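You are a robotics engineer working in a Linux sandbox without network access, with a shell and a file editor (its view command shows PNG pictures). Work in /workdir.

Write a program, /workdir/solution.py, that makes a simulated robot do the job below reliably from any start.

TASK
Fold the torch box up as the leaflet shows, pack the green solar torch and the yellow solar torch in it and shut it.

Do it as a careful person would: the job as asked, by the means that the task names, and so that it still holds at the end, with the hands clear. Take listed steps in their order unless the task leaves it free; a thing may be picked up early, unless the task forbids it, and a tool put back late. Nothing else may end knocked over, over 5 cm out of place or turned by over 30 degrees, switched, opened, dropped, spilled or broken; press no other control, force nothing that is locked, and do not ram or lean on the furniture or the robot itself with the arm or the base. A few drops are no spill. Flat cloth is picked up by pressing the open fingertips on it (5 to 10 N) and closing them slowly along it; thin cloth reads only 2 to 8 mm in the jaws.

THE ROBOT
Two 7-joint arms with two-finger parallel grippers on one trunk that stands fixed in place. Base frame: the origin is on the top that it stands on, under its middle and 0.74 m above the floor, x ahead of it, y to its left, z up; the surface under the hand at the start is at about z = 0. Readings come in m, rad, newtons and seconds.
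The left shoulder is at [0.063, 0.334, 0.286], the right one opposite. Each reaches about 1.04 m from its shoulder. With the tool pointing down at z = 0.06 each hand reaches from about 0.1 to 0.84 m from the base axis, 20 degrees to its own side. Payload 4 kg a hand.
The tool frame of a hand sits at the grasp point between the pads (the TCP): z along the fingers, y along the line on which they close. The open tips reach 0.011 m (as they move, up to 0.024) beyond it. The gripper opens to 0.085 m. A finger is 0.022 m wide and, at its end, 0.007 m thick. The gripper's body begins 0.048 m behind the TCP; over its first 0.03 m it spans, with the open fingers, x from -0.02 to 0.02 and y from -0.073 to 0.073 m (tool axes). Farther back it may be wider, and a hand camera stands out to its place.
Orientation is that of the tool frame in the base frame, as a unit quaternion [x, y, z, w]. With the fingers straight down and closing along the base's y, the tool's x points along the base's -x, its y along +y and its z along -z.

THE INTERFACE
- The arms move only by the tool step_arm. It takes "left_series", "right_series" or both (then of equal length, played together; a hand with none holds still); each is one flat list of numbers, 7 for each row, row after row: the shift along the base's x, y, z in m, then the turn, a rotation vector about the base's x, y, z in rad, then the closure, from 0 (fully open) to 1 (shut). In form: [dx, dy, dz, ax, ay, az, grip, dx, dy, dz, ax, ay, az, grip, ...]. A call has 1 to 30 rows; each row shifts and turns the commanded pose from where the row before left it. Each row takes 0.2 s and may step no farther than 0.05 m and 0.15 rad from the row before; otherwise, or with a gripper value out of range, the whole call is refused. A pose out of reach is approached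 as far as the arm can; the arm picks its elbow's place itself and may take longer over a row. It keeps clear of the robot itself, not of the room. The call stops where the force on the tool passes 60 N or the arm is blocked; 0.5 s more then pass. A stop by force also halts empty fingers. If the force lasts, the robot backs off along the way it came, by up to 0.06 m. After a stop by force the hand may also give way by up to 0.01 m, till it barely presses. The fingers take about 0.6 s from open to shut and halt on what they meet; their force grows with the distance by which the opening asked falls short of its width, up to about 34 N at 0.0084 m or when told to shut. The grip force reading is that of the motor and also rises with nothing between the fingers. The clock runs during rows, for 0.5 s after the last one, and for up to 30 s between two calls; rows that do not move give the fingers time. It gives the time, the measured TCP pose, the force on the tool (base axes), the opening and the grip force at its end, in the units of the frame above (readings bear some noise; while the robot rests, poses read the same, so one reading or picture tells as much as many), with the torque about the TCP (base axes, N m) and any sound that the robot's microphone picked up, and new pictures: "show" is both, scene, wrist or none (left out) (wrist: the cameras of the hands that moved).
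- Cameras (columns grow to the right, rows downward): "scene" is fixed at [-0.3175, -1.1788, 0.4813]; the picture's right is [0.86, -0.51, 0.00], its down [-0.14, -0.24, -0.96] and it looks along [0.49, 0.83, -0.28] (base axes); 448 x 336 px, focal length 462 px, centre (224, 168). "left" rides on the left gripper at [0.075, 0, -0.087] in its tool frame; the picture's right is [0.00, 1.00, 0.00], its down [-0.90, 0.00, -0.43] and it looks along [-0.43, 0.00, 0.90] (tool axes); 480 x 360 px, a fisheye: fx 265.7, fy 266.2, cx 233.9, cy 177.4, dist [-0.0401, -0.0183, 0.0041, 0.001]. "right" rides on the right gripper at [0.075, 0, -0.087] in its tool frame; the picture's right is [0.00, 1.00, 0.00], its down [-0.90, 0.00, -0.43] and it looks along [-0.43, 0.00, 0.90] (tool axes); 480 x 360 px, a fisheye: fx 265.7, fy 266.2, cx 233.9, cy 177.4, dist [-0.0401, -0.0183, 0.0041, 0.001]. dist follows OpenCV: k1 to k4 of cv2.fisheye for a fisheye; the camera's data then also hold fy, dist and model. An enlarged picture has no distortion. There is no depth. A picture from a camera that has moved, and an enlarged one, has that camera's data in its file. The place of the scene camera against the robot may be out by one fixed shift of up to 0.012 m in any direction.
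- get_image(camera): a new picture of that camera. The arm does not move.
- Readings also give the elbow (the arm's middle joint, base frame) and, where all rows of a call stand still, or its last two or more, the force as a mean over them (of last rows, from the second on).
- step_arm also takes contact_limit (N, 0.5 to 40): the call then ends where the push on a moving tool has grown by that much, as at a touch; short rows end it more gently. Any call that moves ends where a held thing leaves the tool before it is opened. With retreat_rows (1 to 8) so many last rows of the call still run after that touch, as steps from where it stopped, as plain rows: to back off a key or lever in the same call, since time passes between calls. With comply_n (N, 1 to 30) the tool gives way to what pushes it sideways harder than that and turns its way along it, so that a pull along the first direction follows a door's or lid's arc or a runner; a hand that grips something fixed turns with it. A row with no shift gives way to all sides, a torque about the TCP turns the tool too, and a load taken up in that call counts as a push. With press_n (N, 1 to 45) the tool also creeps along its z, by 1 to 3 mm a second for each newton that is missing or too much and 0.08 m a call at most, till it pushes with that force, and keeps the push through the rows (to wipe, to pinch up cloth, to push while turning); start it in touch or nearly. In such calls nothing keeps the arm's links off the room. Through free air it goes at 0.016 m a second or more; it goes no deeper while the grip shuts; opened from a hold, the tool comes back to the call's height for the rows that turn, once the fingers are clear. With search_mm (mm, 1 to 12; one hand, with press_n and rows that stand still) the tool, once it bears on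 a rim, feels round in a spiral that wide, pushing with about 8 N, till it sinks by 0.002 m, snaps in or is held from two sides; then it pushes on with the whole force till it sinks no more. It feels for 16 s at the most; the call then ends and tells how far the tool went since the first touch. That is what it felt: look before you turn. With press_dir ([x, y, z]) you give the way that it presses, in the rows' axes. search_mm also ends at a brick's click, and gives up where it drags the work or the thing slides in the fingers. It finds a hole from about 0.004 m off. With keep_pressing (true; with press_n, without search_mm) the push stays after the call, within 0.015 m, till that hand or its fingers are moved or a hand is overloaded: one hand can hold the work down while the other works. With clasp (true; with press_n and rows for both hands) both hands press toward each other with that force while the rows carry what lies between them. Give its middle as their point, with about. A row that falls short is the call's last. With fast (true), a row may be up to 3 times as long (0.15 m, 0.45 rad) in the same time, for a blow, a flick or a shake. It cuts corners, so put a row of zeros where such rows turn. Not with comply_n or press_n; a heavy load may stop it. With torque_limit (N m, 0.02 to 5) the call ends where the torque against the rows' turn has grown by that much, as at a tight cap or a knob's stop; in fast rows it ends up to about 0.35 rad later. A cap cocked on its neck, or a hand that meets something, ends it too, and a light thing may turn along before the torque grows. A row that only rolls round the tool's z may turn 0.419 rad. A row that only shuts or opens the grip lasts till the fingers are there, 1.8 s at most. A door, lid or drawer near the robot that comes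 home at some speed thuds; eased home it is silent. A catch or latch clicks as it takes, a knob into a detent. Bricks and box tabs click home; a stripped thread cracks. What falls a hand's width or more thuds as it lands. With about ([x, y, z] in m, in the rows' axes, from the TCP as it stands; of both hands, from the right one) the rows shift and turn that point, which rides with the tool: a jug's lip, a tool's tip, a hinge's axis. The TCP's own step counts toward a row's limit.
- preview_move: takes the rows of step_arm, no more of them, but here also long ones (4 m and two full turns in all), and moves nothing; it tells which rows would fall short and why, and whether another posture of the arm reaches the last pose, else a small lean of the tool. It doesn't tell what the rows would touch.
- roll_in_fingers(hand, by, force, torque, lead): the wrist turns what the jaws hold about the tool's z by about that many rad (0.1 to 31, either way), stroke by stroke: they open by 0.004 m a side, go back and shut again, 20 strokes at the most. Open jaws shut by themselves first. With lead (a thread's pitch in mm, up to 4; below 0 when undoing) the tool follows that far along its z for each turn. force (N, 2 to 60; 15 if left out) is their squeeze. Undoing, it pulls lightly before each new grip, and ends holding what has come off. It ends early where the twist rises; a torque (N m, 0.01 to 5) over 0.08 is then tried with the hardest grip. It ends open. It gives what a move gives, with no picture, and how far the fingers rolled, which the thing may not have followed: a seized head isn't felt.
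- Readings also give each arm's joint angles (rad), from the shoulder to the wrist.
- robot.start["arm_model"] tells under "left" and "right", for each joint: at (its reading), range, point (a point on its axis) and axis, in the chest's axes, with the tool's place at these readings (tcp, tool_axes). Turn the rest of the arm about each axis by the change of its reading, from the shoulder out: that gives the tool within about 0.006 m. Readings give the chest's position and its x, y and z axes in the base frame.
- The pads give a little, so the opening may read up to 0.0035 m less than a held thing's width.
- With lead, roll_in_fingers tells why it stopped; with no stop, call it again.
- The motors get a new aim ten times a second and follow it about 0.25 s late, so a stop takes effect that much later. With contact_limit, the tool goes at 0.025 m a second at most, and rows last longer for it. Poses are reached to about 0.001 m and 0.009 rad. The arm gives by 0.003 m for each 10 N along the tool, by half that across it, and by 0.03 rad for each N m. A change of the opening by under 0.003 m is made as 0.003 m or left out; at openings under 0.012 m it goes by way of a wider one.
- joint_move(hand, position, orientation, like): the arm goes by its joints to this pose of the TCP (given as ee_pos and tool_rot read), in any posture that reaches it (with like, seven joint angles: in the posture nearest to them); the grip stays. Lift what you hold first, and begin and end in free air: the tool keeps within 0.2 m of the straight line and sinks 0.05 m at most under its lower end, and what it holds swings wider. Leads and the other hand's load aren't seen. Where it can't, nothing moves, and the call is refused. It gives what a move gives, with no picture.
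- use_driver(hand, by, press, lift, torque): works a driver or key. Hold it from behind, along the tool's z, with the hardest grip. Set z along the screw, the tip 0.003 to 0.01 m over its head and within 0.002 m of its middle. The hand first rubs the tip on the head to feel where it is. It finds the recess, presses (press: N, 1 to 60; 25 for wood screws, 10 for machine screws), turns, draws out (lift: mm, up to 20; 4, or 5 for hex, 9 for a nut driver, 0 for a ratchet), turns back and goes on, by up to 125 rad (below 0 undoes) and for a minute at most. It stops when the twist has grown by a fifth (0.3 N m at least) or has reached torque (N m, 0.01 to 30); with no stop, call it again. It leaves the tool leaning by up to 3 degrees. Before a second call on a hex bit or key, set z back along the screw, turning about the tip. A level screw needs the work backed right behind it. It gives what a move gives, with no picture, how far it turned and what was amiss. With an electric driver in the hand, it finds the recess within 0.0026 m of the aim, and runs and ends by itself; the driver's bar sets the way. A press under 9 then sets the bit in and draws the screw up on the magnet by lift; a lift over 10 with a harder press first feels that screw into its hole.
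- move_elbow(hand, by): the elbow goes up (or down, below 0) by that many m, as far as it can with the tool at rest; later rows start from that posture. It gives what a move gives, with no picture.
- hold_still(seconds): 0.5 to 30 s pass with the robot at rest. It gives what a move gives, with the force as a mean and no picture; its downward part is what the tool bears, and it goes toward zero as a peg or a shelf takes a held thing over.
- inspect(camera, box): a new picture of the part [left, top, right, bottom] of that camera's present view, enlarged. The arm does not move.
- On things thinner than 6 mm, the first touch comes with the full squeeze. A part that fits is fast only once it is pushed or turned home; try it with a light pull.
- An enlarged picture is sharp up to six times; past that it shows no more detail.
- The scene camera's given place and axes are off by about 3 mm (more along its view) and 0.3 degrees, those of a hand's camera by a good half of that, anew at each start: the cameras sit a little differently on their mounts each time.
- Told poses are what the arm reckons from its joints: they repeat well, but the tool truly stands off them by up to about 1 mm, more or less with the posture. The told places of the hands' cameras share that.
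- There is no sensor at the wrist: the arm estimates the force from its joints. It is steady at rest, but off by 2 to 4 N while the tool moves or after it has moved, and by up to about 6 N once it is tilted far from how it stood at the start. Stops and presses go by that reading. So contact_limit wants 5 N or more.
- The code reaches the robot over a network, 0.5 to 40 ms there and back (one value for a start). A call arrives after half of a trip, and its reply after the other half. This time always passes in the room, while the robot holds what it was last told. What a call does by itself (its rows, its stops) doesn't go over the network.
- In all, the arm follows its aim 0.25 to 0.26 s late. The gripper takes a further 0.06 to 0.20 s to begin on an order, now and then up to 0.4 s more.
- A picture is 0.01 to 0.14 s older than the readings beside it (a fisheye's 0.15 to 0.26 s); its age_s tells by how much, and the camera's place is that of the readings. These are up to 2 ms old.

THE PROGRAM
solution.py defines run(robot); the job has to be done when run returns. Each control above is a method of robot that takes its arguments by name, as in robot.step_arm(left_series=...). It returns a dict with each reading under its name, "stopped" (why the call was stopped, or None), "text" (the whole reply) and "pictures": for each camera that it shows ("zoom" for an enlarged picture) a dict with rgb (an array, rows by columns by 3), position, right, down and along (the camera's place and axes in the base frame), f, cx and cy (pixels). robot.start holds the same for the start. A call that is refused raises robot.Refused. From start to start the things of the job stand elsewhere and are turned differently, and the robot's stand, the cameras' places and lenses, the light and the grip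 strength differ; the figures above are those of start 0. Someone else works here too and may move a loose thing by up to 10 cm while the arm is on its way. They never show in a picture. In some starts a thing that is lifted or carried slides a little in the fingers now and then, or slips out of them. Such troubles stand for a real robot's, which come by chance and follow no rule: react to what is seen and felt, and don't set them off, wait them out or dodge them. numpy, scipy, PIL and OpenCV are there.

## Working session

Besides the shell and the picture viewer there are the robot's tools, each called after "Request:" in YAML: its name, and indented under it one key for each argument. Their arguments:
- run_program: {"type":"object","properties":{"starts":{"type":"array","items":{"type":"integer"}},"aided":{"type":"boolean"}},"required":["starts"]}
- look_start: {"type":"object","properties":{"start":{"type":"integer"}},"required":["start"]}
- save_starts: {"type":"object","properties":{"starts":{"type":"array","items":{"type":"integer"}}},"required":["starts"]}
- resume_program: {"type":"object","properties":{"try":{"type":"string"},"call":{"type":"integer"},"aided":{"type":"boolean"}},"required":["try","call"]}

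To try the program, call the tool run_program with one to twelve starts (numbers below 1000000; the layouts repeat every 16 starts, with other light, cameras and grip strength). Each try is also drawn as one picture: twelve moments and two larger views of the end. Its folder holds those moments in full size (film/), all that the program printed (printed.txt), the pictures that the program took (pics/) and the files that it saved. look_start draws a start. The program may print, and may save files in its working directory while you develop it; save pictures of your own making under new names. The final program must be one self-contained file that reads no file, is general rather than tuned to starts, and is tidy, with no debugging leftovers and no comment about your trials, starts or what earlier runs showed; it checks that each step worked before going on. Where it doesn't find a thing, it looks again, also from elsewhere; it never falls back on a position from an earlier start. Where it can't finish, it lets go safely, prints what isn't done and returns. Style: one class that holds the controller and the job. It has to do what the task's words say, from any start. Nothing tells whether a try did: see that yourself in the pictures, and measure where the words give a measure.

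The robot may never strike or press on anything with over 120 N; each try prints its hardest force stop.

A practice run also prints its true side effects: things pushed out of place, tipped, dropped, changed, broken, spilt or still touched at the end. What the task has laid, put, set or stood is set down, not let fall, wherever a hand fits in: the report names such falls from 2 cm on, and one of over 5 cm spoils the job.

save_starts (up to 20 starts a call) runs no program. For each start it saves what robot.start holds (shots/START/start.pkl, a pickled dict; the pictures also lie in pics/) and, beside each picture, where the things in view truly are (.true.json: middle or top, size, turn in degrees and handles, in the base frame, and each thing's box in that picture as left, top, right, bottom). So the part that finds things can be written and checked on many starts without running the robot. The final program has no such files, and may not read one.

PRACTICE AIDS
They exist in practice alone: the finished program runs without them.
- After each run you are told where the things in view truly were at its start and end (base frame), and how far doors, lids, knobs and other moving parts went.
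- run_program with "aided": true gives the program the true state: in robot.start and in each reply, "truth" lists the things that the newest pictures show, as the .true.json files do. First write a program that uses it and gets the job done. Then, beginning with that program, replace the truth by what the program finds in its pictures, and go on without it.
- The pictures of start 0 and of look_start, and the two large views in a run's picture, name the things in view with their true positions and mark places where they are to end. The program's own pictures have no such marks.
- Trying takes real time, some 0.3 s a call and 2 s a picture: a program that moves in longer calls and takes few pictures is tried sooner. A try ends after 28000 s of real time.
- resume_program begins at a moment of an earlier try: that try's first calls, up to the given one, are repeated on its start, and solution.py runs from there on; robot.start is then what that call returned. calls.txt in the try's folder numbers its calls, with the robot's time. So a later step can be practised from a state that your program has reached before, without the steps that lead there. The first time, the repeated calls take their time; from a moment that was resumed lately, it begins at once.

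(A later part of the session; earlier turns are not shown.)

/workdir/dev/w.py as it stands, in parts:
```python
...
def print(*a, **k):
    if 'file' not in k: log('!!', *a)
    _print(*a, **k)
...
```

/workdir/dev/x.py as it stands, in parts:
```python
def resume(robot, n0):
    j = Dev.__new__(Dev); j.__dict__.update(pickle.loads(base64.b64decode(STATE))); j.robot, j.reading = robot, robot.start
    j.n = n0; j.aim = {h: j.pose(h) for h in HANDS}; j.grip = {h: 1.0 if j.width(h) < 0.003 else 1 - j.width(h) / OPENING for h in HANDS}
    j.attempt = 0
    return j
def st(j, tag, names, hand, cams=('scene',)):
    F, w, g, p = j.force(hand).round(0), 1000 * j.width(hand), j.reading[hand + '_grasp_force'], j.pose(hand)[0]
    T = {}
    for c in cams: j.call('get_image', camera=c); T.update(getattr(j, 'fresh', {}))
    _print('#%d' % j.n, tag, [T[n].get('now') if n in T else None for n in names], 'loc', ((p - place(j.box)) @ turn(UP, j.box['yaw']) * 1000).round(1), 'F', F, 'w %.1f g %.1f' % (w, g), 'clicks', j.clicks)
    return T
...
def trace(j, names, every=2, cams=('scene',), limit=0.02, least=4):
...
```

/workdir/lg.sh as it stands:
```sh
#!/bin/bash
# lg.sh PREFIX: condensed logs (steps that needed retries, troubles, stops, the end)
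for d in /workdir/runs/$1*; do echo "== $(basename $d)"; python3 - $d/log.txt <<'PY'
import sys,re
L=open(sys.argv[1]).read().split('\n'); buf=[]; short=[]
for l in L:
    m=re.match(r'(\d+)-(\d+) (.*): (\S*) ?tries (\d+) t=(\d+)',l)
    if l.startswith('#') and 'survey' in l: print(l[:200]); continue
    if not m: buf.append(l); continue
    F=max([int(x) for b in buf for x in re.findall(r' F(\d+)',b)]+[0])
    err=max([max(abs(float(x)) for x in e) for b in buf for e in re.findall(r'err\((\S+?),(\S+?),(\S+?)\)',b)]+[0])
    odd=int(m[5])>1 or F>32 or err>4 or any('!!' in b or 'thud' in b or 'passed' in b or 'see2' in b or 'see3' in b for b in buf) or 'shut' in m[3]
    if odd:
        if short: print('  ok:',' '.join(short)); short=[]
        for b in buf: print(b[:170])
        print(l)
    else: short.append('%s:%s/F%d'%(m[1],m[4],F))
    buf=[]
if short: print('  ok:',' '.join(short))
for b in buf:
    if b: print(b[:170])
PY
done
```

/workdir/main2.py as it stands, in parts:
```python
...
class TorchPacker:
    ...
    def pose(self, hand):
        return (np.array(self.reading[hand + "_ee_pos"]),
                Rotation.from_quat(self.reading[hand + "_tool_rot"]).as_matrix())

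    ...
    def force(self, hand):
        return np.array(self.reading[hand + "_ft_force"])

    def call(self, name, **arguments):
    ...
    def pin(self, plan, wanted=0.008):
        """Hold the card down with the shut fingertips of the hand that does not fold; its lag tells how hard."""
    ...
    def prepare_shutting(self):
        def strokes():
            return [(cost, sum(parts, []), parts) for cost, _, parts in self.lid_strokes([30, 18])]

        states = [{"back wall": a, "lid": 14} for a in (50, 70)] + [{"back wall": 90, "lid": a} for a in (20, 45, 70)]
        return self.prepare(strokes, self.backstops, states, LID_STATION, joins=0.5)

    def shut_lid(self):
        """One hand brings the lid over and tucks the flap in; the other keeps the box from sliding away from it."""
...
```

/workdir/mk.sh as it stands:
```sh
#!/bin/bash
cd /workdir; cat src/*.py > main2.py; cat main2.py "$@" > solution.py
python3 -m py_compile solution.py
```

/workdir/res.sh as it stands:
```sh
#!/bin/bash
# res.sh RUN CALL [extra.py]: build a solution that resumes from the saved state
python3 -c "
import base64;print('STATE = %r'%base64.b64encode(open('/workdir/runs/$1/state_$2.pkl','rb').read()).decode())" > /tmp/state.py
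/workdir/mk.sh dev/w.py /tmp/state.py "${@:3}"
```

Request:
run_program:
  starts: [160,161,162,163,164,167,169,170]
  aided: true

```text
start 160: the program ran to its end; ended at 1540 s after 716 calls; force stops 0; side effects: none; picture: runs/072_start160/film.png
truly, at the start (base frame, m): torch box middle [0.174, -0.157, 0.001], turned 10.0 degrees; green solar torch middle [0.265, 0.233, 0.024], turned -113.0 degrees; torch box inside top [0.174, -0.156, 0.002], turned 10.0 degrees; yellow solar torch middle [0.262, -0.457, 0.024], turned -72.0 degrees; box leaflet middle [0.492, -0.079, 0.133], turned -86.0 degrees; torch box right back ear middle [0.288, -0.025, 0.001], turned to 0.0 degrees (shut 90.0, open 0.0); torch box right side middle [0.309, -0.132, 0.001], turned to -0.0 degrees (shut 90.0, open 0.0); torch box right front ear middle [0.328, -0.24, 0.001], turned to -0.0 degrees (shut 90.0, open 0.0); torch box right lid wing middle [0.256, 0.093, 0.001], turned to 0.0 degrees (shut 90.0, open 0.0)
truly, at the end (base frame, m): torch box middle [0.245, -0.147, 0.001], turned 1.0 degrees; green solar torch middle [0.245, -0.165, 0.026], turned -89.0 degrees; torch box inside top [0.245, -0.145, 0.002], turned 1.0 degrees; yellow solar torch middle [0.235, -0.103, 0.026], turned 91.0 degrees; mirror cone middle [0.313, 0.6, 0.009], turned -90.0 degrees; lantern globe middle [0.313, 0.72, 0.03], turned -90.0 degrees; solar lid middle [0.183, 0.6, 0.005], turned -90.0 degrees; lantern foot middle [0.263, 0.86, 0.02], turned -90.0 degrees; torch box wall top middle [0.246, -0.227, 0.067], turned to 86.6 degrees (shut 90.0, open 0.0); torch box front wall middle [0.246, -0.229, 0.034], turned to 89.6 degrees (shut 90.0, open 0.0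); torch box inner wall middle [0.246, -0.224, 0.035], turned to 92.8 degrees (shut 90.0, open 0.0); torch box lid flap middle [0.246, -0.22, 0.037], turned to 87.7 degrees (shut 90.0, open 0.0)
truly, parts that move: torch box right back ear turns from 90 (shut) to 0 (open) degrees: 0 at the start, -61.2 to 148.9 on the way, 89.6 at the end; torch box right side turns from 90 (shut) to 0 (open) degrees: -0 at the start, -0 to 158.6 on the way, 89.3 at the end; torch box right front ear turns from 90 (shut) to 0 (open) degrees: -0 at the start, -61.3 to 150.4 on the way, 89.6 at the end; torch box right lid wing turns from 90 (shut) to 0 (open) degrees: 0 at the start, 0 to 159.3 on the way, 90.2 at the end; torch box inner wall turns from 90 (shut) to 0 (open) degrees: -0 at the start, -0.3 to 107.7 on the way, 92.8 at the end; torch box back wall turns from 90 (shut) to 0 (open) degrees: -0 at the start, -0.5 to 90.4 on the way, 88.2 at the end; torch box lid turns from 90 (shut) to 0 (open) degrees: 0 at the start, -1.5 to 92.3 on the way, 92.3 at the end; torch box wall top turns from 90 (shut) to 0 (open) degrees: -0 at the start, -0.7 to 100.8 on the way, 86.6 at the end
The box is folded, packed and shut.

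start 161: the program ran to its end; ended at 1216 s after 554 calls; force stops 0; side effects: none; picture: runs/072_start161/film.png
truly, at the start (base frame, m): torch box middle [0.193, -0.121, 0.001], turned -166.0 degrees; green solar torch middle [0.118, -0.633, 0.024], turned 122.0 degrees; torch box inside top [0.194, -0.122, 0.002], turned -166.0 degrees; yellow solar torch middle [0.211, 0.136, 0.024], turned 68.0 degrees; torch box left side middle [0.326, -0.087, 0.001], turned to 0.0 degrees (shut 90.0, open 0.0); torch box left front ear middle [0.298, 0.019, 0.001], turned to -0.0 degrees (shut 90.0, open 0.0); torch box left back ear middle [0.352, -0.193, 0.001], turned to 0.0 degrees (shut 90.0, open 0.0); solar lid middle [0.117, -0.95, 0.005], turned 90.0 degrees; mirror cone middle [-0.013, -0.95, 0.009], turned 90.0 degrees; torch box front wall middle [0.164, -0.009, 0.001], turned to -0.0 degrees (shut 90.0, open 0.0); torch box wall top middle [0.156, 0.025, 0.001], turned to -0.0 degrees (shut 90.0, open 0.0); torch box back wall middle [0.222, -0.233, 0.001], turned to -0.0 degrees (shut 90.0, open 0.0); torch box inner wall middle [0.147, 0.059, 0.001], turned to -0.0 degrees (shut 90.0, open 0.0); torch box left lid wing middle [0.373, -0.313, 0.001], turned to 0.0 degrees (shut 90.0, open 0.0); lantern globe middle [-0.013, -1.07, 0.03], turned 90.0 degrees; torch box lid middle [0.25, -0.341, 0.001], turned to -0.0 degrees (shut 90.0, open 0.0)
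truly, at the end (base frame, m): torch box wall top middle [0.245, 0.228, 0.067], turned to 87.0 degrees (shut 90.0, open 0.0); solar lid middle [0.117, -0.95, 0.005], turned 90.0 degrees; torch box inner wall middle [0.245, 0.225, 0.035], turned to 92.3 degrees (shut 90.0, open 0.0)
truly, parts that move: torch box left side turns from 90 (shut) to 0 (open) degrees: 0 at the start, 0 to 156.9 on the way, 89.3 at the end; torch box left front ear turns from 90 (shut) to 0 (open) degrees: -0 at the start, -55.3 to 149.3 on the way, 89.6 at the end; torch box left back ear turns from 90 (shut) to 0 (open) degrees: 0 at the start, -55.2 to 147.7 on the way, 89.6 at the end; torch box front wall turns from 90 (shut) to 0 (open) degrees: -0 at the start, -0 to 90.4 on the way, 89.6 at the end; torch box wall top turns from 90 (shut) to 0 (open) degrees: -0 at the start, -0 to 100.5 on the way, 87 at the end; torch box back wall turns from 90 (shut) to 0 (open) degrees: -0 at the start, -0.5 to 90.4 on the way, 90 at the end; torch box inner wall turns from 90 (shut) to 0 (open) degrees: -0 at the start, -1.6 to 105.8 on the way, 92.3 at the end; torch box left lid wing turns from 90 (shut) to 0 (open) degrees: 0 at the start, 0 to 157 on the way, 89.6 at the end
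The box is folded, packed and shut.

start 162: the program ran to its end; ended at 1367 s after 634 calls; force stops 0; side effects: none; picture: runs/072_start162/film.png
truly, at the start (base frame, m): torch box middle [0.216, -0.157, 0.001], turned -179.0 degrees; green solar torch middle [0.159, -0.535, 0.024], turned 75.0 degrees; torch box inside top [0.216, -0.158, 0.002], turned -179.0 degrees; yellow solar torch middle [0.179, 0.191, 0.024], turned 73.0 degrees; solar lid middle [0.117, -0.9, 0.005], turned 90.0 degrees; mirror cone middle [-0.013, -0.9, 0.009], turned 90.0 degrees; lantern globe middle [-0.013, -1.02, 0.03], turned 90.0 degrees; torch box left front ear middle [0.351, -0.046, 0.001], turned to -0.0 degrees (shut 90.0, open 0.0); torch box left side middle [0.352, -0.155, 0.001], turned to -0.0 degrees (shut 90.0, open 0.0); torch box lid flap middle [0.22, -0.491, 0.001], turned to -0.0 degrees (shut 90.0, open 0.0); lantern foot middle [0.037, -1.16, 0.02], turned 90.0 degrees
truly, at the end (base frame, m): solar lid middle [0.117, -0.9, 0.005], turned 90.0 degrees; torch box wall top middle [0.243, 0.229, 0.067], turned to 81.9 degrees (shut 90.0, open 0.0); torch box front wall middle [0.243, 0.232, 0.034], turned to 89.6 degrees (shut 90.0, open 0.0); torch box inner wall middle [0.243, 0.226, 0.035], turned to 97.4 degrees (shut 90.0, open 0.0)
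truly, parts that move: torch box left front ear turns from 90 (shut) to 0 (open) degrees: -0 at the start, -59.9 to 150.5 on the way, 89.6 at the end; torch box left side turns from 90 (shut) to 0 (open) degrees: -0 at the start, -0 to 158.2 on the way, 89.3 at the end; torch box lid flap turns from 90 (shut) to 0 (open) degrees: -0 at the start, -0 to 98.6 on the way, 89.2 at the end; torch box left lid wing turns from 90 (shut) to 0 (open) degrees: 0 at the start, 0 to 156.3 on the way, 89.8 at the end; torch box lid turns from 90 (shut) to 0 (open) degrees: 0 at the start, -1.8 to 91 on the way, 91 at the end; torch box right lid wing turns from 90 (shut) to 0 (open) degrees: 0 at the start, 0 to 156.8 on the way, 92 at the end; torch box wall top turns from 90 (shut) to 0 (open) degrees: -0 at the start, -0.8 to 101.4 on the way, 81.9 at the end; torch box front wall turns from 90 (shut) to 0 (open) degrees: -0 at the start, -0 to 90.4 on the way, 89.6 at the end
The box is folded, packed and shut.

start 163: the program ran to its end; ended at 1463 s after 661 calls; force stops 0; side effects: none; picture: runs/072_start163/film.png
truly, at the start (base frame, m): torch box middle [0.167, -0.128, 0.001], turned 5.0 degrees; green solar torch middle [0.233, 0.312, 0.024], turned -80.0 degrees; torch box inside top [0.167, -0.127, 0.002], turned 5.0 degrees; yellow solar torch middle [0.245, -0.356, 0.024], turned -75.0 degrees; box leaflet middle [0.494, -0.157, 0.133], turned -97.0 degrees; torch box right back ear middle [0.295, -0.008, 0.001], turned to 0.0 degrees (shut 90.0, open 0.0); torch box right side middle [0.304, -0.117, 0.001], turned to -0.0 degrees (shut 90.0, open 0.0); torch box right lid wing middle [0.275, 0.112, 0.001], turned to 0.0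 degrees (shut 90.0, open 0.0); torch box right front ear middle [0.312, -0.226, 0.001], turned to -0.0 degrees (shut 90.0, open 0.0)
truly, at the end (base frame, m): torch box middle [0.246, -0.15, 0.001], turned 0.0 degrees; green solar torch middle [0.249, -0.171, 0.026], turned -89.0 degrees; torch box inside top [0.246, -0.149, 0.002], turned 0.0 degrees; yellow solar torch middle [0.24, -0.108, 0.026], turned 90.0 degrees; mirror cone middle [0.313, 0.7, 0.009], turned -90.0 degrees; solar lid middle [0.183, 0.7, 0.005], turned -90.0 degrees; lantern globe middle [0.313, 0.82, 0.03], turned -90.0 degrees; lantern foot middle [0.263, 0.96, 0.02], turned -90.0 degrees; torch box wall top middle [0.246, -0.23, 0.067], turned to 87.2 degrees (shut 90.0, open 0.0); torch box front wall middle [0.246, -0.232, 0.034], turned to 89.6 degrees (shut 90.0, open 0.0); torch box inner wall middle [0.246, -0.227, 0.035], turned to 92.1 degrees (shut 90.0, open 0.0); torch box lid flap middle [0.246, -0.224, 0.037], turned to 87.7 degrees (shut 90.0, open 0.0)
truly, parts that move: torch box right back ear turns from 90 (shut) to 0 (open) degrees: 0 at the start, -54.9 to 148.3 on the way, 89.5 at the end; torch box right side turns from 90 (shut) to 0 (open) degrees: -0 at the start, -0 to 156.8 on the way, 89.5 at the end; torch box right lid wing turns from 90 (shut) to 0 (open) degrees: 0 at the start, 0 to 156.8 on the way, 90 at the end; torch box right front ear turns from 90 (shut) to 0 (open) degrees: -0 at the start, -54.9 to 148.8 on the way, 89.6 at the end; torch box back wall turns from 90 (shut) to 0 (open) degrees: -0 at the start, -1 to 90.4 on the way, 88.2 at the end; torch box lid turns from 90 (shut) to 0 (open) degrees: 0 at the start, -1.5 to 92.3 on the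 way, 92.3 at the end; torch box inner wall turns from 90 (shut) to 0 (open) degrees: -0 at the start, -1.6 to 105.9 on the way, 92.1 at the end; torch box wall top turns from 90 (shut) to 0 (open) degrees: -0 at the start, -0.7 to 100.5 on the way, 87.2 at the end
The box is folded, packed and shut.

start 164: the program ran to its end; ended at 1160 s after 528 calls; force stops 0; side effects: none; picture: runs/072_start164/film.png
truly, at the start (base frame, m): torch box middle [0.114, 0.154, 0.001], turned 173.0 degrees; green solar torch middle [0.236, -0.257, 0.024], turned 97.0 degrees; torch box inside top [0.114, 0.153, 0.002], turned 173.0 degrees; yellow solar torch middle [0.209, 0.522, 0.024], turned 64.0 degrees; torch box left back ear middle [0.236, 0.029, 0.001], turned to 0.0 degrees (shut 90.0, open 0.0); torch box left side middle [0.25, 0.137, 0.001], turned to 0.0 degrees (shut 90.0, open 0.0); torch box left lid wing middle [0.211, -0.091, 0.001], turned to 0.0 degrees (shut 90.0, open 0.0); torch box left front ear middle [0.263, 0.245, 0.001], turned to -0.0 degrees (shut 90.0, open 0.0); torch box back wall middle [0.1, 0.039, 0.001], turned to -0.0 degrees (shut 90.0, open 0.0); torch box lid middle [0.087, -0.071, 0.001], turned to 0.0 degrees (shut 90.0, open 0.0); torch box front wall middle [0.129, 0.268, 0.001], turned to -0.0 degrees (shut 90.0, open 0.0); torch box lid flap middle [0.073, -0.178, 0.001], turned to -0.0 degrees (shut 90.0, open 0.0)
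truly, at the end (base frame, m): solar lid middle [0.117, -0.6, 0.005], turned 90.0 degrees; mirror cone middle [-0.013, -0.6, 0.009], turned 90.0 degrees; lantern globe middle [-0.013, -0.72, 0.03], turned 90.0 degrees; lantern foot middle [0.037, -0.86, 0.02], turned 90.0 degrees; torch box wall top middle [0.244, 0.227, 0.067], turned to 87.2 degrees (shut 90.0, open 0.0); torch box front wall middle [0.244, 0.23, 0.034], turned to 89.6 degrees (shut 90.0, open 0.0); torch box inner wall middle [0.244, 0.224, 0.035], turned to 92.2 degrees (shut 90.0, open 0.0)
truly, parts that move: torch box left back ear turns from 90 (shut) to 0 (open) degrees: 0 at the start, -32.1 to 148.7 on the way, 89.6 at the end; torch box left side turns from 90 (shut) to 0 (open) degrees: 0 at the start, 0 to 151.5 on the way, 89.4 at the end; torch box left lid wing turns from 90 (shut) to 0 (open) degrees: 0 at the start, 0 to 158.2 on the way, 90.3 at the end; torch box left front ear turns from 90 (shut) to 0 (open) degrees: -0 at the start, -32.2 to 150.4 on the way, 89.6 at the end; torch box back wall turns from 90 (shut) to 0 (open) degrees: -0 at the start, -1.4 to 90.4 on the way, 88.8 at the end; torch box lid turns from 90 (shut) to 0 (open) degrees: 0 at the start, -1.5 to 92.1 on the way, 92.1 at the end; torch box front wall turns from 90 (shut) to 0 (open) degrees: -0 at the start, -0.2 to 90.4 on the way, 89.6 at the end; torch box lid flap turns from 90 (shut) to 0 (open) degrees: -0 at the start, -0 to 98.2 on the way, 87.9 at the end
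The box is folded, packed and shut.

start 167: the program ran to its end; ended at 1541 s after 699 calls; force stops 0; side effects: none; picture: runs/072_start167/film.png
truly, at the start (base frame, m): torch box middle [0.097, -0.155, 0.001], turned -177.0 degrees; green solar torch middle [0.186, -0.618, 0.024], turned 62.0 degrees; torch box inside top [0.097, -0.156, 0.002], turned -177.0 degrees; yellow solar torch middle [0.03, 0.169, 0.024], turned 95.0 degrees; solar lid middle [0.067, -0.95, 0.005], turned 90.0 degrees; torch box left side middle [0.234, -0.148, 0.001], turned to 0.0 degrees (shut 90.0, open 0.0); torch box left front ear middle [0.228, -0.039, 0.001], turned to -0.0 degrees (shut 90.0, open 0.0); torch box lid flap middle [0.112, -0.488, 0.001], turned to -0.0 degrees (shut 90.0, open 0.0); mirror cone middle [-0.063, -0.95, 0.009], turned 90.0 degrees; torch box left back ear middle [0.238, -0.257, 0.001], turned to 0.0 degrees (shut 90.0, open 0.0); lantern globe middle [-0.063, -1.07, 0.03], turned 90.0 degrees
truly, at the end (base frame, m): torch box middle [0.264, 0.156, 0.001], turned 178.0 degrees; green solar torch middle [0.263, 0.175, 0.026], turned 88.0 degrees; torch box inside top [0.264, 0.155, 0.002], turned 178.0 degrees; yellow solar torch middle [0.26, 0.115, 0.026], turned -93.0 degrees; torch box wall top middle [0.267, 0.236, 0.067], turned to 85.8 degrees (shut 90.0, open 0.0); torch box front wall middle [0.267, 0.238, 0.034], turned to 89.6 degrees (shut 90.0, open 0.0); torch box inner wall middle [0.267, 0.233, 0.035], turned to 93.6 degrees (shut 90.0, open 0.0)
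truly, parts that move: torch box left side turns from 90 (shut) to 0 (open) degrees: 0 at the start, 0 to 158.8 on the way, 89.1 at the end; torch box left front ear turns from 90 (shut) to 0 (open) degrees: -0 at the start, -62 to 147.9 on the way, 89.6 at the end; torch box lid flap turns from 90 (shut) to 0 (open) degrees: -0 at the start, -0 to 132.7 on the way, 77.6 at the end; torch box left back ear turns from 90 (shut) to 0 (open) degrees: 0 at the start, -62 to 149.3 on the way, 88.2 at the end; torch box left lid wing turns from 90 (shut) to 0 (open) degrees: 0 at the start, 0 to 156.9 on the way, 88.8 at the end; torch box lid turns from 90 (shut) to 0 (open) degrees: 0 at the start, -1.5 to 81.5 on the way, 36.8 at the end; torch box inner wall turns from 90 (shut) to 0 (open) degrees: -0 at the start, -0.2 to 105.8 on the way, 93.6 at the end; torch box wall top turns from 90 (shut) to 0 (open) degrees: -0 at the start, -0 to 101.4 on the way, 85.8 at the end
While trying to shut the lid: the flap does not go in.
While trying to shut the lid: the flap does not go in.
While trying to shut the lid: the flap does not go in.
While trying to shut the lid: something is in the way of the left hand.
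While trying to shut the lid: the box does not look as it should.
Not done: the robot could not shut the lid, and the steps after that are left.

start 169: the program ran to its end; ended at 1257 s after 571 calls; force stops 0; side effects: none; picture: runs/072_start169/film.png
truly, at the start (base frame, m): torch box middle [0.267, -0.111, 0.001], turned 180.0 degrees; green solar torch middle [0.152, -0.587, 0.024], turned 118.0 degrees; torch box inside top [0.267, -0.112, 0.002], turned 180.0 degrees; yellow solar torch middle [0.235, 0.121, 0.024], turned 108.0 degrees; torch box left front ear middle [0.403, -0.002, 0.001], turned to -0.0 degrees (shut 90.0, open 0.0); torch box left side middle [0.403, -0.112, 0.001], turned to -0.0 degrees (shut 90.0, open 0.0); mirror cone middle [0.037, -0.95, 0.009], turned 90.0 degrees; torch box left back ear middle [0.402, -0.221, 0.001], turned to -0.0 degrees (shut 90.0, open 0.0); torch box front wall middle [0.267, 0.004, 0.001], turned to -0.0 degrees (shut 90.0, open 0.0); torch box wall top middle [0.267, 0.04, 0.001], turned to -0.0 degrees (shut 90.0, open 0.0); solar lid middle [0.167, -0.95, 0.005], turned 90.0 degrees; torch box inner wall middle [0.268, 0.075, 0.001], turned to -0.0 degrees (shut 90.0, open 0.0); torch box lid flap middle [0.265, -0.445, 0.001], turned to -0.0 degrees (shut 90.0, open 0.0)
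truly, at the end (base frame, m): solar lid middle [0.167, -0.95, 0.005], turned 90.0 degrees; torch box wall top middle [0.245, 0.229, 0.067], turned to 85.4 degrees (shut 90.0, open 0.0); torch box front wall middle [0.245, 0.231, 0.034], turned to 89.6 degrees (shut 90.0, open 0.0); torch box inner wall middle [0.245, 0.226, 0.035], turned to 94.0 degrees (shut 90.0, open 0.0); torch box lid flap middle [0.245, 0.223, 0.037], turned to 89.6 degrees (shut 90.0, open 0.0)
truly, parts that move: torch box left front ear turns from 90 (shut) to 0 (open) degrees: -0 at the start, -63 to 148.6 on the way, 89.6 at the end; torch box left side turns from 90 (shut) to 0 (open) degrees: -0 at the start, -0 to 159.1 on the way, 89.3 at the end; torch box left back ear turns from 90 (shut) to 0 (open) degrees: -0 at the start, -63 to 146.4 on the way, 89.6 at the end; torch box front wall turns from 90 (shut) to 0 (open) degrees: -0 at the start, -0 to 90.4 on the way, 89.6 at the end; torch box wall top turns from 90 (shut) to 0 (open) degrees: -0 at the start, -0.3 to 100.6 on the way, 85.4 at the end; torch box inner wall turns from 90 (shut) to 0 (open) degrees: -0 at the start, -0 to 106.9 on the way, 94 at the end; torch box lid flap turns from 90 (shut) to 0 (open) degrees: -0 at the start, -0 to 100.2 on the way, 89.6 at the end; torch box lid turns from 90 (shut) to 0 (open) degrees: 0 at the start, -1.6 to 90.6 on the way, 90.6 at the end
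The box is folded, packed and shut.

start 170: the program ran to its end; ended at 1456 s after 675 calls; force stops 0; side effects: none; picture: runs/072_start170/film.png
truly, at the start (base frame, m): torch box middle [0.202, -0.167, 0.001], turned 164.0 degrees; green solar torch middle [0.169, -0.559, 0.024], turned 66.0 degrees; torch box inside top [0.202, -0.168, 0.002], turned 164.0 degrees; yellow solar torch middle [0.2, 0.168, 0.024], turned 64.0 degrees; torch box left front ear middle [0.363, -0.099, 0.001], turned to -0.0 degrees (shut 90.0, open 0.0); torch box lid flap middle [0.111, -0.488, 0.001], turned to -0.0 degrees (shut 90.0, open 0.0); torch box left side middle [0.334, -0.204, 0.001], turned to 0.0 degrees (shut 90.0, open 0.0); torch box inner wall middle [0.253, 0.011, 0.001], turned to -0.0 degrees (shut 90.0, open 0.0); torch box wall top middle [0.243, -0.022, 0.001], turned to -0.0 degrees (shut 90.0, open 0.0); torch box left lid wing middle [0.26, -0.423, 0.001], turned to 0.0 degrees (shut 90.0, open 0.0); torch box front wall middle [0.233, -0.056, 0.001], turned to -0.0 degrees (shut 90.0, open 0.0); torch box lid middle [0.14, -0.385, 0.001], turned to 0.0 degrees (shut 90.0, open 0.0); solar lid middle [0.167, -0.95, 0.005], turned 90.0 degrees
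truly, at the end (base frame, m): solar lid middle [0.167, -0.95, 0.005], turned 90.0 degrees; torch box wall top middle [0.229, 0.227, 0.067], turned to 84.8 degrees (shut 90.0, open 0.0); torch box inner wall middle [0.229, 0.224, 0.035], turned to 94.6 degrees (shut 90.0, open 0.0)
truly, parts that move: torch box left front ear turns from 90 (shut) to 0 (open) degrees: -0 at the start, -57.7 to 150 on the way, 89.6 at the end; torch box lid flap turns from 90 (shut) to 0 (open) degrees: -0 at the start, -0 to 98.8 on the way, 87.7 at the end; torch box left side turns from 90 (shut) to 0 (open) degrees: 0 at the start, 0 to 157.6 on the way, 89.3 at the end; torch box inner wall turns from 90 (shut) to 0 (open) degrees: -0 at the start, -1.6 to 102.9 on the way, 94.6 at the end; torch box wall top turns from 90 (shut) to 0 (open) degrees: -0 at the start, -0 to 100.8 on the way, 84.8 at the end; torch box left lid wing turns from 90 (shut) to 0 (open) degrees: 0 at the start, 0 to 156.2 on the way, 90.3 at the end; torch box front wall turns from 90 (shut) to 0 (open) degrees: -0 at the start, -0 to 90.4 on the way, 89.6 at the end; torch box lid turns from 90 (shut) to 0 (open) degrees: 0 at the start, -1.5 to 92.3 on the way, 92.3 at the end
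The box is folded, packed and shut.
```

```bash
cd /workdir; ./lg.sh 072 | grep -v survey
```

```text
== 072_start160
  ok: 43:r29/F16 93:r21/F21 190:l30/F4 217:r30/F5 258:r30/F2 273:l30/F4
   [348] pry 1.8/-1.6 3.3 0.8
  #376 see1 (0.250,0.038,4.0) err(-0.3,0.8,0.0) tilt 0 rfe=87/89 ag 0.984 st 0.000 F28
   [401] pry 1.7/-1.4 3.2 0.2
   [411] heard: click, click
  #422 see1 (0.250,0.037,4.0) err(-0.9,0.6,0.0) tilt 0 fw=90/90 wt=90/87 iw=90/93 ag 0.984 st 0.000 F27
325-422 roll the front wall into its slots: r20 tries 2 t=907
  ok: 422:l19/F18 488:l20/F19 551:r26/F23 601:l19/F15 635:r22/F4 657:/F5
  #713 see1 (0.244,-0.147,0.7) err(-1.5,-0.1,-0.3) tilt 0 bw=87/88 lid=89/92 flap=88/88 rbe=87/90 lbe=87/90 ag 0.976 st 0.000 F3
686-713 shut the lid: r22 tries 1 t=1530
!! The box is folded, packed and shut.
== 072_start161
  ok: 43:r30/F20 111:l28/F24 170:r30/F4 195:l30/F3 223:l30/F3 238:r27/F3 263:l25/F27 307:r30/F12 331:r28/F10 362:l30/F20 420:r19/F16 458:l20/F4 486:/F7
  #551 see1 (0.246,0.148,-179.4) err(-0.1,-0.5,-0.4) tilt 0 bw=90/90 lid=92/90 flap=88/90 rbe=87/90 lbe=87/90 ag 0.980 st 0.000 F4
515-551 shut the lid: l22 tries 1 t=1206
!! The box is folded, packed and shut.
== 072_start162
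  ok: 43:r30/F19 113:l27/F25 204:r30/F4 229:l30/F4 256:l30/F3 271:r15/F5
   [316] pry 2.1/-2.0 3.6 0.4
  #344 see1 (0.265,-0.050,-178.2) err(-0.1,-0.1,-0.2) tilt 0 fw=1/2 lfe=87/89 ag 0.988 st 0.000 F20
   [369] pry 3.4/-1.8 2.6 4.0 -0.2
   [373] stop: stopped in row 30 (left hand): the held thing left the tool; the commanded pose is now the measured one
   [383] heard: click, click
  #393 see1 (0.265,-0.049,-178.2) err(-0.0,0.0,-0.2) tilt 0 fw=90/90 wt=90/87 iw=90/92 rfe=87/90 ag 0.988 st 0.000 F18
297-393 roll the front wall into its slots: l16 tries 2 t=828
  ok: 393:r24/F14 419:r30/F14 449:l27/F20 502:r19/F16 538:l22/F4 560:/F4
  #630 see1 (0.242,0.150,179.9) err(-0.6,1.1,-0.1) tilt 0 bw=89/90 lid=92/91 flap=88/89 rbe=87/90 lbe=87/90 ag 0.974 st 0.000 F4
590-630 shut the lid: l23 tries 1 t=1356
!! The box is folded, packed and shut.
== 072_start163
  #53 grasp right w=42.0 [ 0.226 -0.363  0.029] local err [-5.8 -0.5  0. ]
  #64 see1 (0.169,-0.128,4.7) err(1.6,-0.3,-0.3) tilt 0 ag 0.982 st 0.000 F3
   [92] pry 3.3/-1.7 4.3 0.8
  #108 see1 (0.169,-0.129,4.7) err(1.8,-0.5,-0.3) tilt 0 ag 0.981 st 0.000 F21
   [140] pry 0.9/-1.8 1.2 1.8 3.3 2.8
  #156 see1 (0.167,-0.130,5.3) err(1.4,-0.1,0.3) tilt 0 rs=92/92 rfe=-30/-28 rbe=-28/-28 ag 0.980 st 0.000 F17
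43-156 raise the right side: r30 tries 2 t=340
  ok: 156:r24/F22 235:l30/F3 262:r30/F3 305:r30/F2 320:l15/F3 346:r24/F17 412:l30/F12 437:l30/F16 468:r23/F25 534:l19/F15 573:r22/F3 598:/F3
  #657 see1 (0.247,-0.150,0.3) err(1.4,-0.3,0.3) tilt 0 bw=89/88 lid=92/92 flap=88/88 rbe=87/90 lbe=87/90 ag 0.996 st 0.000 F3
628-657 shut the lid: r26 tries 1 t=1452
!! The box is folded, packed and shut.
== 072_start164
   [66] pry 2.6/-1.9 3.4 2.6 4.1 4.6
   [73] twisted right [-0.51, 0.173, -1.223] -> [-0.503, 0.175, -1.22] [ 0.239 -0.126  0.159]
  #82 see1 (0.114,0.153,172.8) err(0.1,-0.8,-0.2) tilt 0 ls=90/89 lfe=-29/-15 lbe=-29/-15 ag 0.975 st 0.002 F39
43-82 raise the left side: l15 tries 1 t=164
  ok: 82:l29/F21 168:r30/F3 194:l26/F4 221:l30/F4 236:r19/F3 262:l24/F18 304:r30/F13 332:r30/F13 363:l29/F22 414:r16/F14 452:l21/F5 474:/F4
  #525 see1 (0.245,0.146,-179.5) err(0.4,-0.9,0.5) tilt 0 bw=89/89 lid=92/92 flap=88/88 rbe=87/90 lbe=87/90 ag 0.982 st 0.000 F5
497-525 shut the lid: l22 tries 1 t=1150
!! The box is folded, packed and shut.
== 072_start167
  ok: 43:l27/F22 93:l21/F21 150:r30/F4 176:l23/F3 201:l30/F3 216:r19/F3 257:l24/F26 302:r30/F16 350:r30/F18 391:l21/F21 427:r20/F15 464:l24/F3 496:/F3
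   [545] stop: stopped in row 10 (left hand): the force on the tool changed by as much as was asked; the commanded pose now l
!! While trying to shut the lid: the flap does not go in.
  #562 see1 (0.260,0.152,179.4) err(-0.8,1.6,0.4) tilt 0 fw=91/90 bw=42/45 lid=39/38 flap=66/71 rs=90/89 rw=91/93 ag 0.943 st 0.000 F5
   [579] stop: stopped in row 11 (left hand): the force on the tool changed by as much as was asked; the commanded pose now l
!! While trying to shut the lid: the flap does not go in.
  #594 see1 (0.263,0.155,178.1) err(-0.2,1.8,0.1) tilt 0 lid=41/38 flap=61/70 ag 0.974 st 0.000 F3
   [612] stop: stopped in row 11 (left hand): the force on the tool changed by as much as was asked; the commanded pose now l
!! While trying to shut the lid: the flap does not go in.
  #629 see1 (0.264,0.158,177.8) err(-0.2,2.8,-0.2) tilt 0 flap=62/73 rw=89/92 lw=88/90 ag 0.964 st 0.000 F4
  #661 see1 (0.264,0.159,177.6) err(0.3,2.8,-0.4) tilt 0 bw=38/41 lid=36/35 flap=60/78 ag 0.954 st 0.001 F5
   [664] stop: stopped in row 4 (left hand): the force on the tool changed by as much as was asked; the commanded pose now li
!! While trying to shut the lid: something is in the way of the left hand.
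!! While trying to shut the lid: the box does not look as it should.
517-693 shut the lid: l30 tries 6 t=1523
!! Not done: the robot could not shut the lid, and the steps after that are left.
== 072_start169
  ok: 43:r30/F20 106:l24/F25 144:r30/F3 169:l20/F3 209:l30/F3 224:r15/F3 251:l25/F27 327:r30/F14 351:r30/F12 381:l25/F23 438:r19/F14 473:l22/F4 501:/F5
  #567 see1 (0.246,0.150,179.9) err(0.6,0.8,-0.1) tilt 0 bw=90/90 lid=92/91 flap=88/90 rs=91/None rbe=87/90 lbe=87/90 ag 0.981 st 0.000 F4
528-567 shut the lid: l23 tries 1 t=1246
!! The box is folded, packed and shut.
== 072_start170
  ok: 43:r30/F17 117:l18/F27 154:r30/F5 243:l24/F3 270:l30/F4 285:r19/F4 329:l24/F21 375:r30/F10
  #417 see1 (0.228,0.145,-180.2) err(-0.6,0.7,-0.2) tilt 0 ag 0.981 st 0.000 F4
   [435] pry 3.4/-1.9 4.2 1.8
  #452 see1 (0.227,0.145,180.0) err(-2.3,0.6,-0.0) tilt 0 ag 0.976 st 0.000 F17
   [477] pry 1.6/-2.0 3.1 3.1
  #493 see1 (0.227,0.144,179.8) err(-1.8,1.0,-0.2) tilt 0 lw=92/92 ag 0.977 st 0.000 F15
401-493 crease the left wing: r30 tries 2 t=1025
  ok: 493:l27/F23 532:r19/F11 578:l24/F3 604:/F4
   [663] twisted right [-0.977, 0.396, -1.553] -> [-0.864, 0.152, -1.232] [ 0.254 -0.202  0.155]
  #672 see1 (0.228,0.149,179.2) err(-0.9,1.9,-0.8) tilt 0 fw=91/90 bw=88/88 lid=88/92 flap=88/88 rbe=87/90 lbe=87/90 ag 0.978 st 0.000 F4
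630-672 shut the lid: l22 tries 1 t=1446
!! The box is folded, packed and shut.
```

View /workdir/runs/072_start167/film.png

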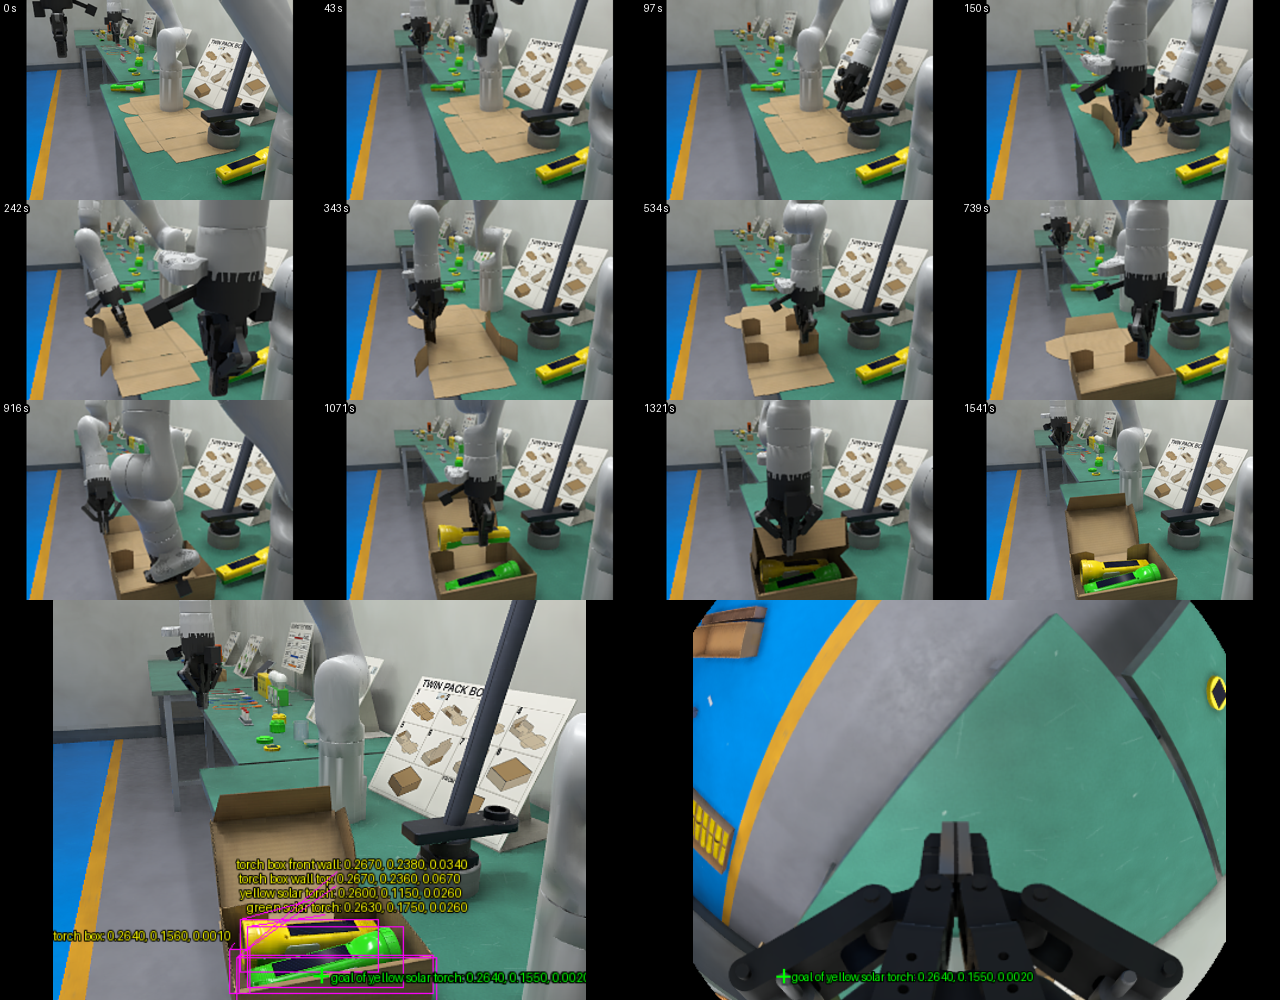

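```bash
cd /workdir; sed -n 515,550p runs/072_start167/calls.txt | cut -c1-200; cat > /tmp/e.py <<'EOF'
def run(robot):
    j = resume(robot, 517)
    names = ['back wall','lid','flap','left wing','right wing','left side','right side']
    st(j,'start',names,'left',('scene','left'))
    print(j.box)
    plan = j.prepare_shutting()
    print(plan.hand, plan.room, j.box, plan.pin[0], plan.pin[1])
    trace(j, names, every=1, cams=('scene',), limit=0.009)
    try: j.shut_lid()
    except Trouble as t: print(t)
    j.call('get_image', camera='scene'); j.call('get_image', camera='left'); j.call('get_image', camera='right')
EOF
./res.sh 072_start167 517 dev/x.py /tmp/e.py
```

```text
515 1087.3 s move_elbow
516 1088.2 s step_arm
517 1088.2 s get_image
518 1094.2 s step_arm
519 1096.7 s step_arm
520 1099.8 s step_arm
521 1101.0 s move_elbow
522 1101.7 s step_arm
523 1103.4 s move_elbow
524 1107.1 s step_arm
525 1109.2 s step_arm
526 1110.6 s move_elbow
527 1113.5 s step_arm
528 1114.7 s move_elbow
529 1115.4 s step_arm
530 1116.2 s step_arm
531 1117.1 s step_arm
532 1117.1 s get_image
533 1120.9 s step_arm
534 1127.5 s step_arm
535 1133.0 s step_arm
536 1136.2 s step_arm
537 1138.3 s step_arm
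538 1141.7 s step_arm
539 1143.1 s move_elbow
540 1146.4 s step_arm
541 1147.1 s step_arm
542 1147.9 s move_elbow
543 1149.0 s step_arm
544 1157.6 s step_arm
545 1160.8 s step_arm
546 1162.1 s step_arm
547 1163.4 s step_arm
548 1165.8 s step_arm
549 1169.1 s step_arm
550 1170.0 s step_arm
```

Request:
resume_program:
  try: "072_start167"
  call: 517
  aided: true

```text
start 167: the program ran to its end; ended at 1216 s after 83 calls; force stops 0; side effects: none; picture: runs/073_start167/film.png
truly, at the start (base frame, m): torch box middle [0.097, -0.155, 0.001], turned -177.0 degrees; green solar torch middle [0.186, -0.618, 0.024], turned 62.0 degrees; torch box inside top [0.097, -0.156, 0.002], turned -177.0 degrees; yellow solar torch middle [0.03, 0.169, 0.024], turned 95.0 degrees; solar lid middle [0.067, -0.95, 0.005], turned 90.0 degrees; torch box left side middle [0.234, -0.148, 0.001], turned to 0.0 degrees (shut 90.0, open 0.0); torch box left front ear middle [0.228, -0.039, 0.001], turned to -0.0 degrees (shut 90.0, open 0.0); torch box lid flap middle [0.112, -0.488, 0.001], turned to -0.0 degrees (shut 90.0, open 0.0); mirror cone middle [-0.063, -0.95, 0.009], turned 90.0 degrees; torch box left back ear middle [0.238, -0.257, 0.001], turned to 0.0 degrees (shut 90.0, open 0.0); lantern globe middle [-0.063, -1.07, 0.03], turned 90.0 degrees
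truly, at the end (base frame, m): torch box lid middle [0.261, 0.144, 0.066], turned to 90.8 degrees (shut 90.0, open 0.0); torch box wall top middle [0.261, 0.228, 0.067], turned to 85.8 degrees (shut 90.0, open 0.0); torch box back wall middle [0.261, 0.065, 0.034], turned to 89.9 degrees (shut 90.0, open 0.0); torch box right side middle [0.157, 0.148, 0.034], turned to 89.3 degrees (shut 90.0, open 0.0); torch box inner wall middle [0.261, 0.225, 0.035], turned to 93.6 degrees (shut 90.0, open 0.0); torch box front wall middle [0.261, 0.23, 0.034], turned to 89.6 degrees (shut 90.0, open 0.0); torch box left lid wing middle [0.361, 0.148, 0.04], turned to 90.1 degrees (shut 90.0, open 0.0); torch box left side middle [0.365, 0.148, 0.034], turned to 89.3 degrees (shut 90.0, open 0.0)
truly, parts that move: torch box left side turns from 90 (shut) to 0 (open) degrees: 0 at the start, 0 to 158.8 on the way, 89.3 at the end; torch box left front ear turns from 90 (shut) to 0 (open) degrees: -0 at the start, -62 to 147.9 on the way, 89.6 at the end; torch box lid flap turns from 90 (shut) to 0 (open) degrees: -0 at the start, -0 to 109.5 on the way, 89.4 at the end; torch box left back ear turns from 90 (shut) to 0 (open) degrees: 0 at the start, -62 to 149.3 on the way, 89.6 at the end; torch box left lid wing turns from 90 (shut) to 0 (open) degrees: 0 at the start, 0 to 156.9 on the way, 90.1 at the end; torch box lid turns from 90 (shut) to 0 (open) degrees: 0 at the start, -1.5 to 90.8 on the way, 90.8 at the end; torch box inner wall turns from 90 (shut) to 0 (open) degrees: -0 at the start, -0.2 to 105.8 on the way, 93.6 at the end; torch box wall top turns from 90 (shut) to 0 (open) degrees: -0 at the start, -0 to 101.4 on the way, 85.8 at the end
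 87, 'right side': np.float64(90.15472740685607), 'right front ear': 87, 'right back ear': 87, 'front wall': np.float64(90.42607684777802), 'wall top': 90.0, 'inner wall': 90.0, 'flap': np.float64(53.90918656372213), 'left wing': np.float64(89.37927245518797), 'right wing': np.float64(92.41896504360618), 'back wall': np.float64(29.570375120274605), 'lid': np.float64(8.765527568755333)} [0.259 0.049 0.052] [[-1.     0.003  0.001]
 [ 0.004  0.94   0.342]
 [-0.     0.342 -0.94 ]]
#547 k0 [90.4, 60.9, 55.8, 90.1, 93.0, 89.1, 89.1] loc [-37.1 -67.6 166.4] F [ 3. -0.  1.] w 0.0 g 24.7 clicks 2
#549 k1 [90.4, 61.3, 55.8, 90.1, 93.0, 89.1, 89.1] loc [-37.1 -76.4 161.4] F [-1.  0.  2.] w 0.0 g 25.0 clicks 2
#551 k2 [90.4, 62.3, 55.9, 90.1, 93.0, 89.1, 89.1] loc [-37.  -86.3 154. ] F [1. 1. 1.] w 0.0 g 24.8 clicks 2
#553 k3 [90.4, 63.2, 56.3, 90.1, 93.0, 89.1, 89.1] loc [-36.9 -95.7 146.8] F [ 1. -1.  1.] w 0.0 g 25.1 clicks 2
#555 k4 [90.4, 62.5, 71.8, 90.1, 93.0, 89.1, 89.1] loc [-37.  -90.1 141.8] F [0. 2. 2.] w 0.0 g 24.4 clicks 2
#557 k5 [90.1, 62.8, 84.9, 90.1, 93.0, 89.1, 89.1] loc [-36.8 -86.7 136.3] F [1. 0. 2.] w 0.0 g 25.0 clicks 2
#559 k6 [89.9, 62.8, 98.0, 90.1, 93.0, 89.1, 89.1] loc [-37.1 -82.  132.5] F [0. 3. 2.] w 0.0 g 24.9 clicks 2
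#561 k7 [89.8, 64.0, 109.5, 90.1, 93.0, 89.1, 89.1] loc [-37.  -79.  126.3] F [0. 2. 2.] w 0.0 g 25.0 clicks 2
#563 k8 [90.1, 68.5, 108.5, 90.1, 93.0, 89.1, 89.1] loc [-37.1 -82.4 113.3] F [-0.  2.  3.] w 0.0 g 24.6 clicks 2
#565 k9 [90.0, 73.7, 106.7, 90.1, 93.0, 89.1, 89.1] loc [-37.4 -85.1  99.7] F [2. 1. 2.] w 0.0 g 24.7 clicks 2
#567 k10 [90.3, 72.9, 99.9, 90.1, 93.0, 89.1, 89.1] loc [-37.  -95.4 103.7] F [ 1. -1.  1.] w 0.0 g 27.8 clicks 2
#569 k11 [90.3, 72.9, 99.9, 90.1, 93.0, 89.1, 89.1] loc [-37.1 -91.  161.4] F [0. 1. 0.] w 0.0 g 28.2 clicks 2
#571 k12 [90.3, 72.9, 99.9, 90.1, 93.0, 89.1, 89.1] loc [-37.1 -52.1 165.6] F [2. 1. 0.] w 0.0 g 27.7 clicks 2
#573 k13 [90.2, 72.9, 99.9, 90.1, 93.0, 89.1, 89.1] loc [-36.8 -30.1 151. ] F [ 1.  0. -0.] w 0.0 g 28.2 clicks 2
#575 k14 [90.2, 72.9, 99.9, 90.1, 93.0, 89.1, 89.1] loc [-37.2 -37.2 133. ] F [ 1. -1. -0.] w 0.0 g 28.5 clicks 2
#577 k15 [90.2, 78.6, 98.2, 90.1, 93.0, 89.1, 89.1] loc [-37.3 -40.5 118.4] F [1. 0. 0.] w 0.0 g 25.0 clicks 2
#579 k16 [90.2, 84.8, 94.6, 90.1, 93.0, 89.1, 89.1] loc [-37.1 -43.1 103.9] F [ 1. -1.  2.] w 0.0 g 27.9 clicks 2
#581 k17 [90.3, 90.3, 89.9, 90.1, 93.0, 89.2, 89.2] loc [-36.6 -43.8  90.7] F [-0. -0.  2.] w 0.0 g 24.3 clicks 2
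```

```bash
cd /workdir; cat > /tmp/e.py <<'EOF'
def run(robot):
    j = resume(robot, 517)
    names = ['back wall','lid','flap','left wing','right wing','left side','right side']
    T = st(j,'start',names,'left',('scene','left','right'))
    print({k:(v['centre'],v.get('yaw')) for k,v in T.items() if k in ('torch box','flap') or 'solar torch' in k})
    print(j.pose('right')[0], j.force('right'))
    j.call('inspect', camera='scene', box=[120,130,330,336])
EOF
./res.sh 072_start167 517 dev/x.py /tmp/e.py
```

```text
(no output)
```

Request:
resume_program:
  try: "072_start167"
  call: 545
  aided: true

```text
start 167: the program ran to its end; ended at 1161 s after 4 calls; force stops 0; side effects: twin box back is still touched; twin box flap is still touched; picture: runs/074_start167/film.png
truly, at the start (base frame, m): torch box middle [0.097, -0.155, 0.001], turned -177.0 degrees; green solar torch middle [0.186, -0.618, 0.024], turned 62.0 degrees; torch box inside top [0.097, -0.156, 0.002], turned -177.0 degrees; yellow solar torch middle [0.03, 0.169, 0.024], turned 95.0 degrees; solar lid middle [0.067, -0.95, 0.005], turned 90.0 degrees; torch box left side middle [0.234, -0.148, 0.001], turned to 0.0 degrees (shut 90.0, open 0.0); torch box left front ear middle [0.228, -0.039, 0.001], turned to -0.0 degrees (shut 90.0, open 0.0); torch box lid flap middle [0.112, -0.488, 0.001], turned to -0.0 degrees (shut 90.0, open 0.0); mirror cone middle [-0.063, -0.95, 0.009], turned 90.0 degrees; torch box left back ear middle [0.238, -0.257, 0.001], turned to 0.0 degrees (shut 90.0, open 0.0); lantern globe middle [-0.063, -1.07, 0.03], turned 90.0 degrees
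truly, at the end (base frame, m): torch box middle [0.261, 0.148, 0.001], turned 179.0 degrees; green solar torch middle [0.259, 0.167, 0.026], turned 90.0 degrees; yellow solar torch middle [0.259, 0.106, 0.026], turned -91.0 degrees; torch box back wall middle [0.26, 0.062, 0.034], turned to 83.0 degrees (shut 90.0, open 0.0); torch box lid flap middle [0.261, 0.156, 0.175], turned to 116.2 degrees (shut 90.0, open 0.0); torch box right back ear middle [0.186, 0.068, 0.034], turned to 89.2 degrees (shut 90.0, open 0.0); torch box left back ear middle [0.335, 0.067, 0.034], turned to 89.2 degrees (shut 90.0, open 0.0); torch box left lid wing middle [0.361, 0.122, 0.123], turned to 90.1 degrees (shut 90.0, open 0.0); torch box wall top middle [0.262, 0.228, 0.067], turned to 85.8 degrees (shut 90.0, open 0.0); torch box lid middle [0.26, 0.099, 0.133], turned to 38.8 degrees (shut 90.0, open 0.0); torch box front wall middle [0.262, 0.23, 0.034], turned to 89.6 degrees (shut 90.0, open 0.0); torch box left side middle [0.365, 0.147, 0.034], turned to 89.1 degrees (shut 90.0, open 0.0); torch box right lid wing middle [0.162, 0.124, 0.123], turned to 92.8 degrees (shut 90.0, open 0.0); torch box right side middle [0.157, 0.149, 0.034], turned to 89.1 degrees (shut 90.0, open 0.0)
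truly, parts that move: torch box left side turns from 90 (shut) to 0 (open) degrees: 0 at the start, 0 to 89.1 on the way, 89.1 at the end; torch box left front ear turns from 90 (shut) to 0 (open) degrees: -0 at the start, -0 to -0 on the way, -0 at the end; torch box lid flap turns from 90 (shut) to 0 (open) degrees: -0 at the start, -0 to 116.3 on the way, 116.2 at the end; torch box left back ear turns from 90 (shut) to 0 (open) degrees: 0 at the start, 0 to 90.1 on the way, 89.2 at the end; torch box left lid wing turns from 90 (shut) to 0 (open) degrees: 90.2 at the start, 90.1 to 90.2 on the way, 90.1 at the end; torch box wall top turns from 90 (shut) to 0 (open) degrees: 85.8 at the start, 85.8 to 85.8 on the way, 85.8 at the end; torch box lid turns from 90 (shut) to 0 (open) degrees: 5.8 at the start, 5.8 to 62 on the way, 38.8 at the end; torch box right lid wing turns from 90 (shut) to 0 (open) degrees: 93 at the start, 92.8 to 93 on the way, 92.8 at the end
#520 start [83.0, 38.8, 116.3, 90.1, 92.8, 89.1, 89.1] loc [-38.9 -34.5 137.3] F [2. 2. 0.] w 0.0 g 28.2 clicks 2
{'torch box': ([0.261, 0.148, 0.001], 179.0), 'green solar torch': ([0.259, 0.167, 0.026], 90.0), 'yellow solar torch': ([0.259, 0.106, 0.026], -91.0), 'flap': ([0.261, 0.156, 0.175], None)}
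[0.258 0.043 0.053] [-0.2 -1.2  1.9]
```

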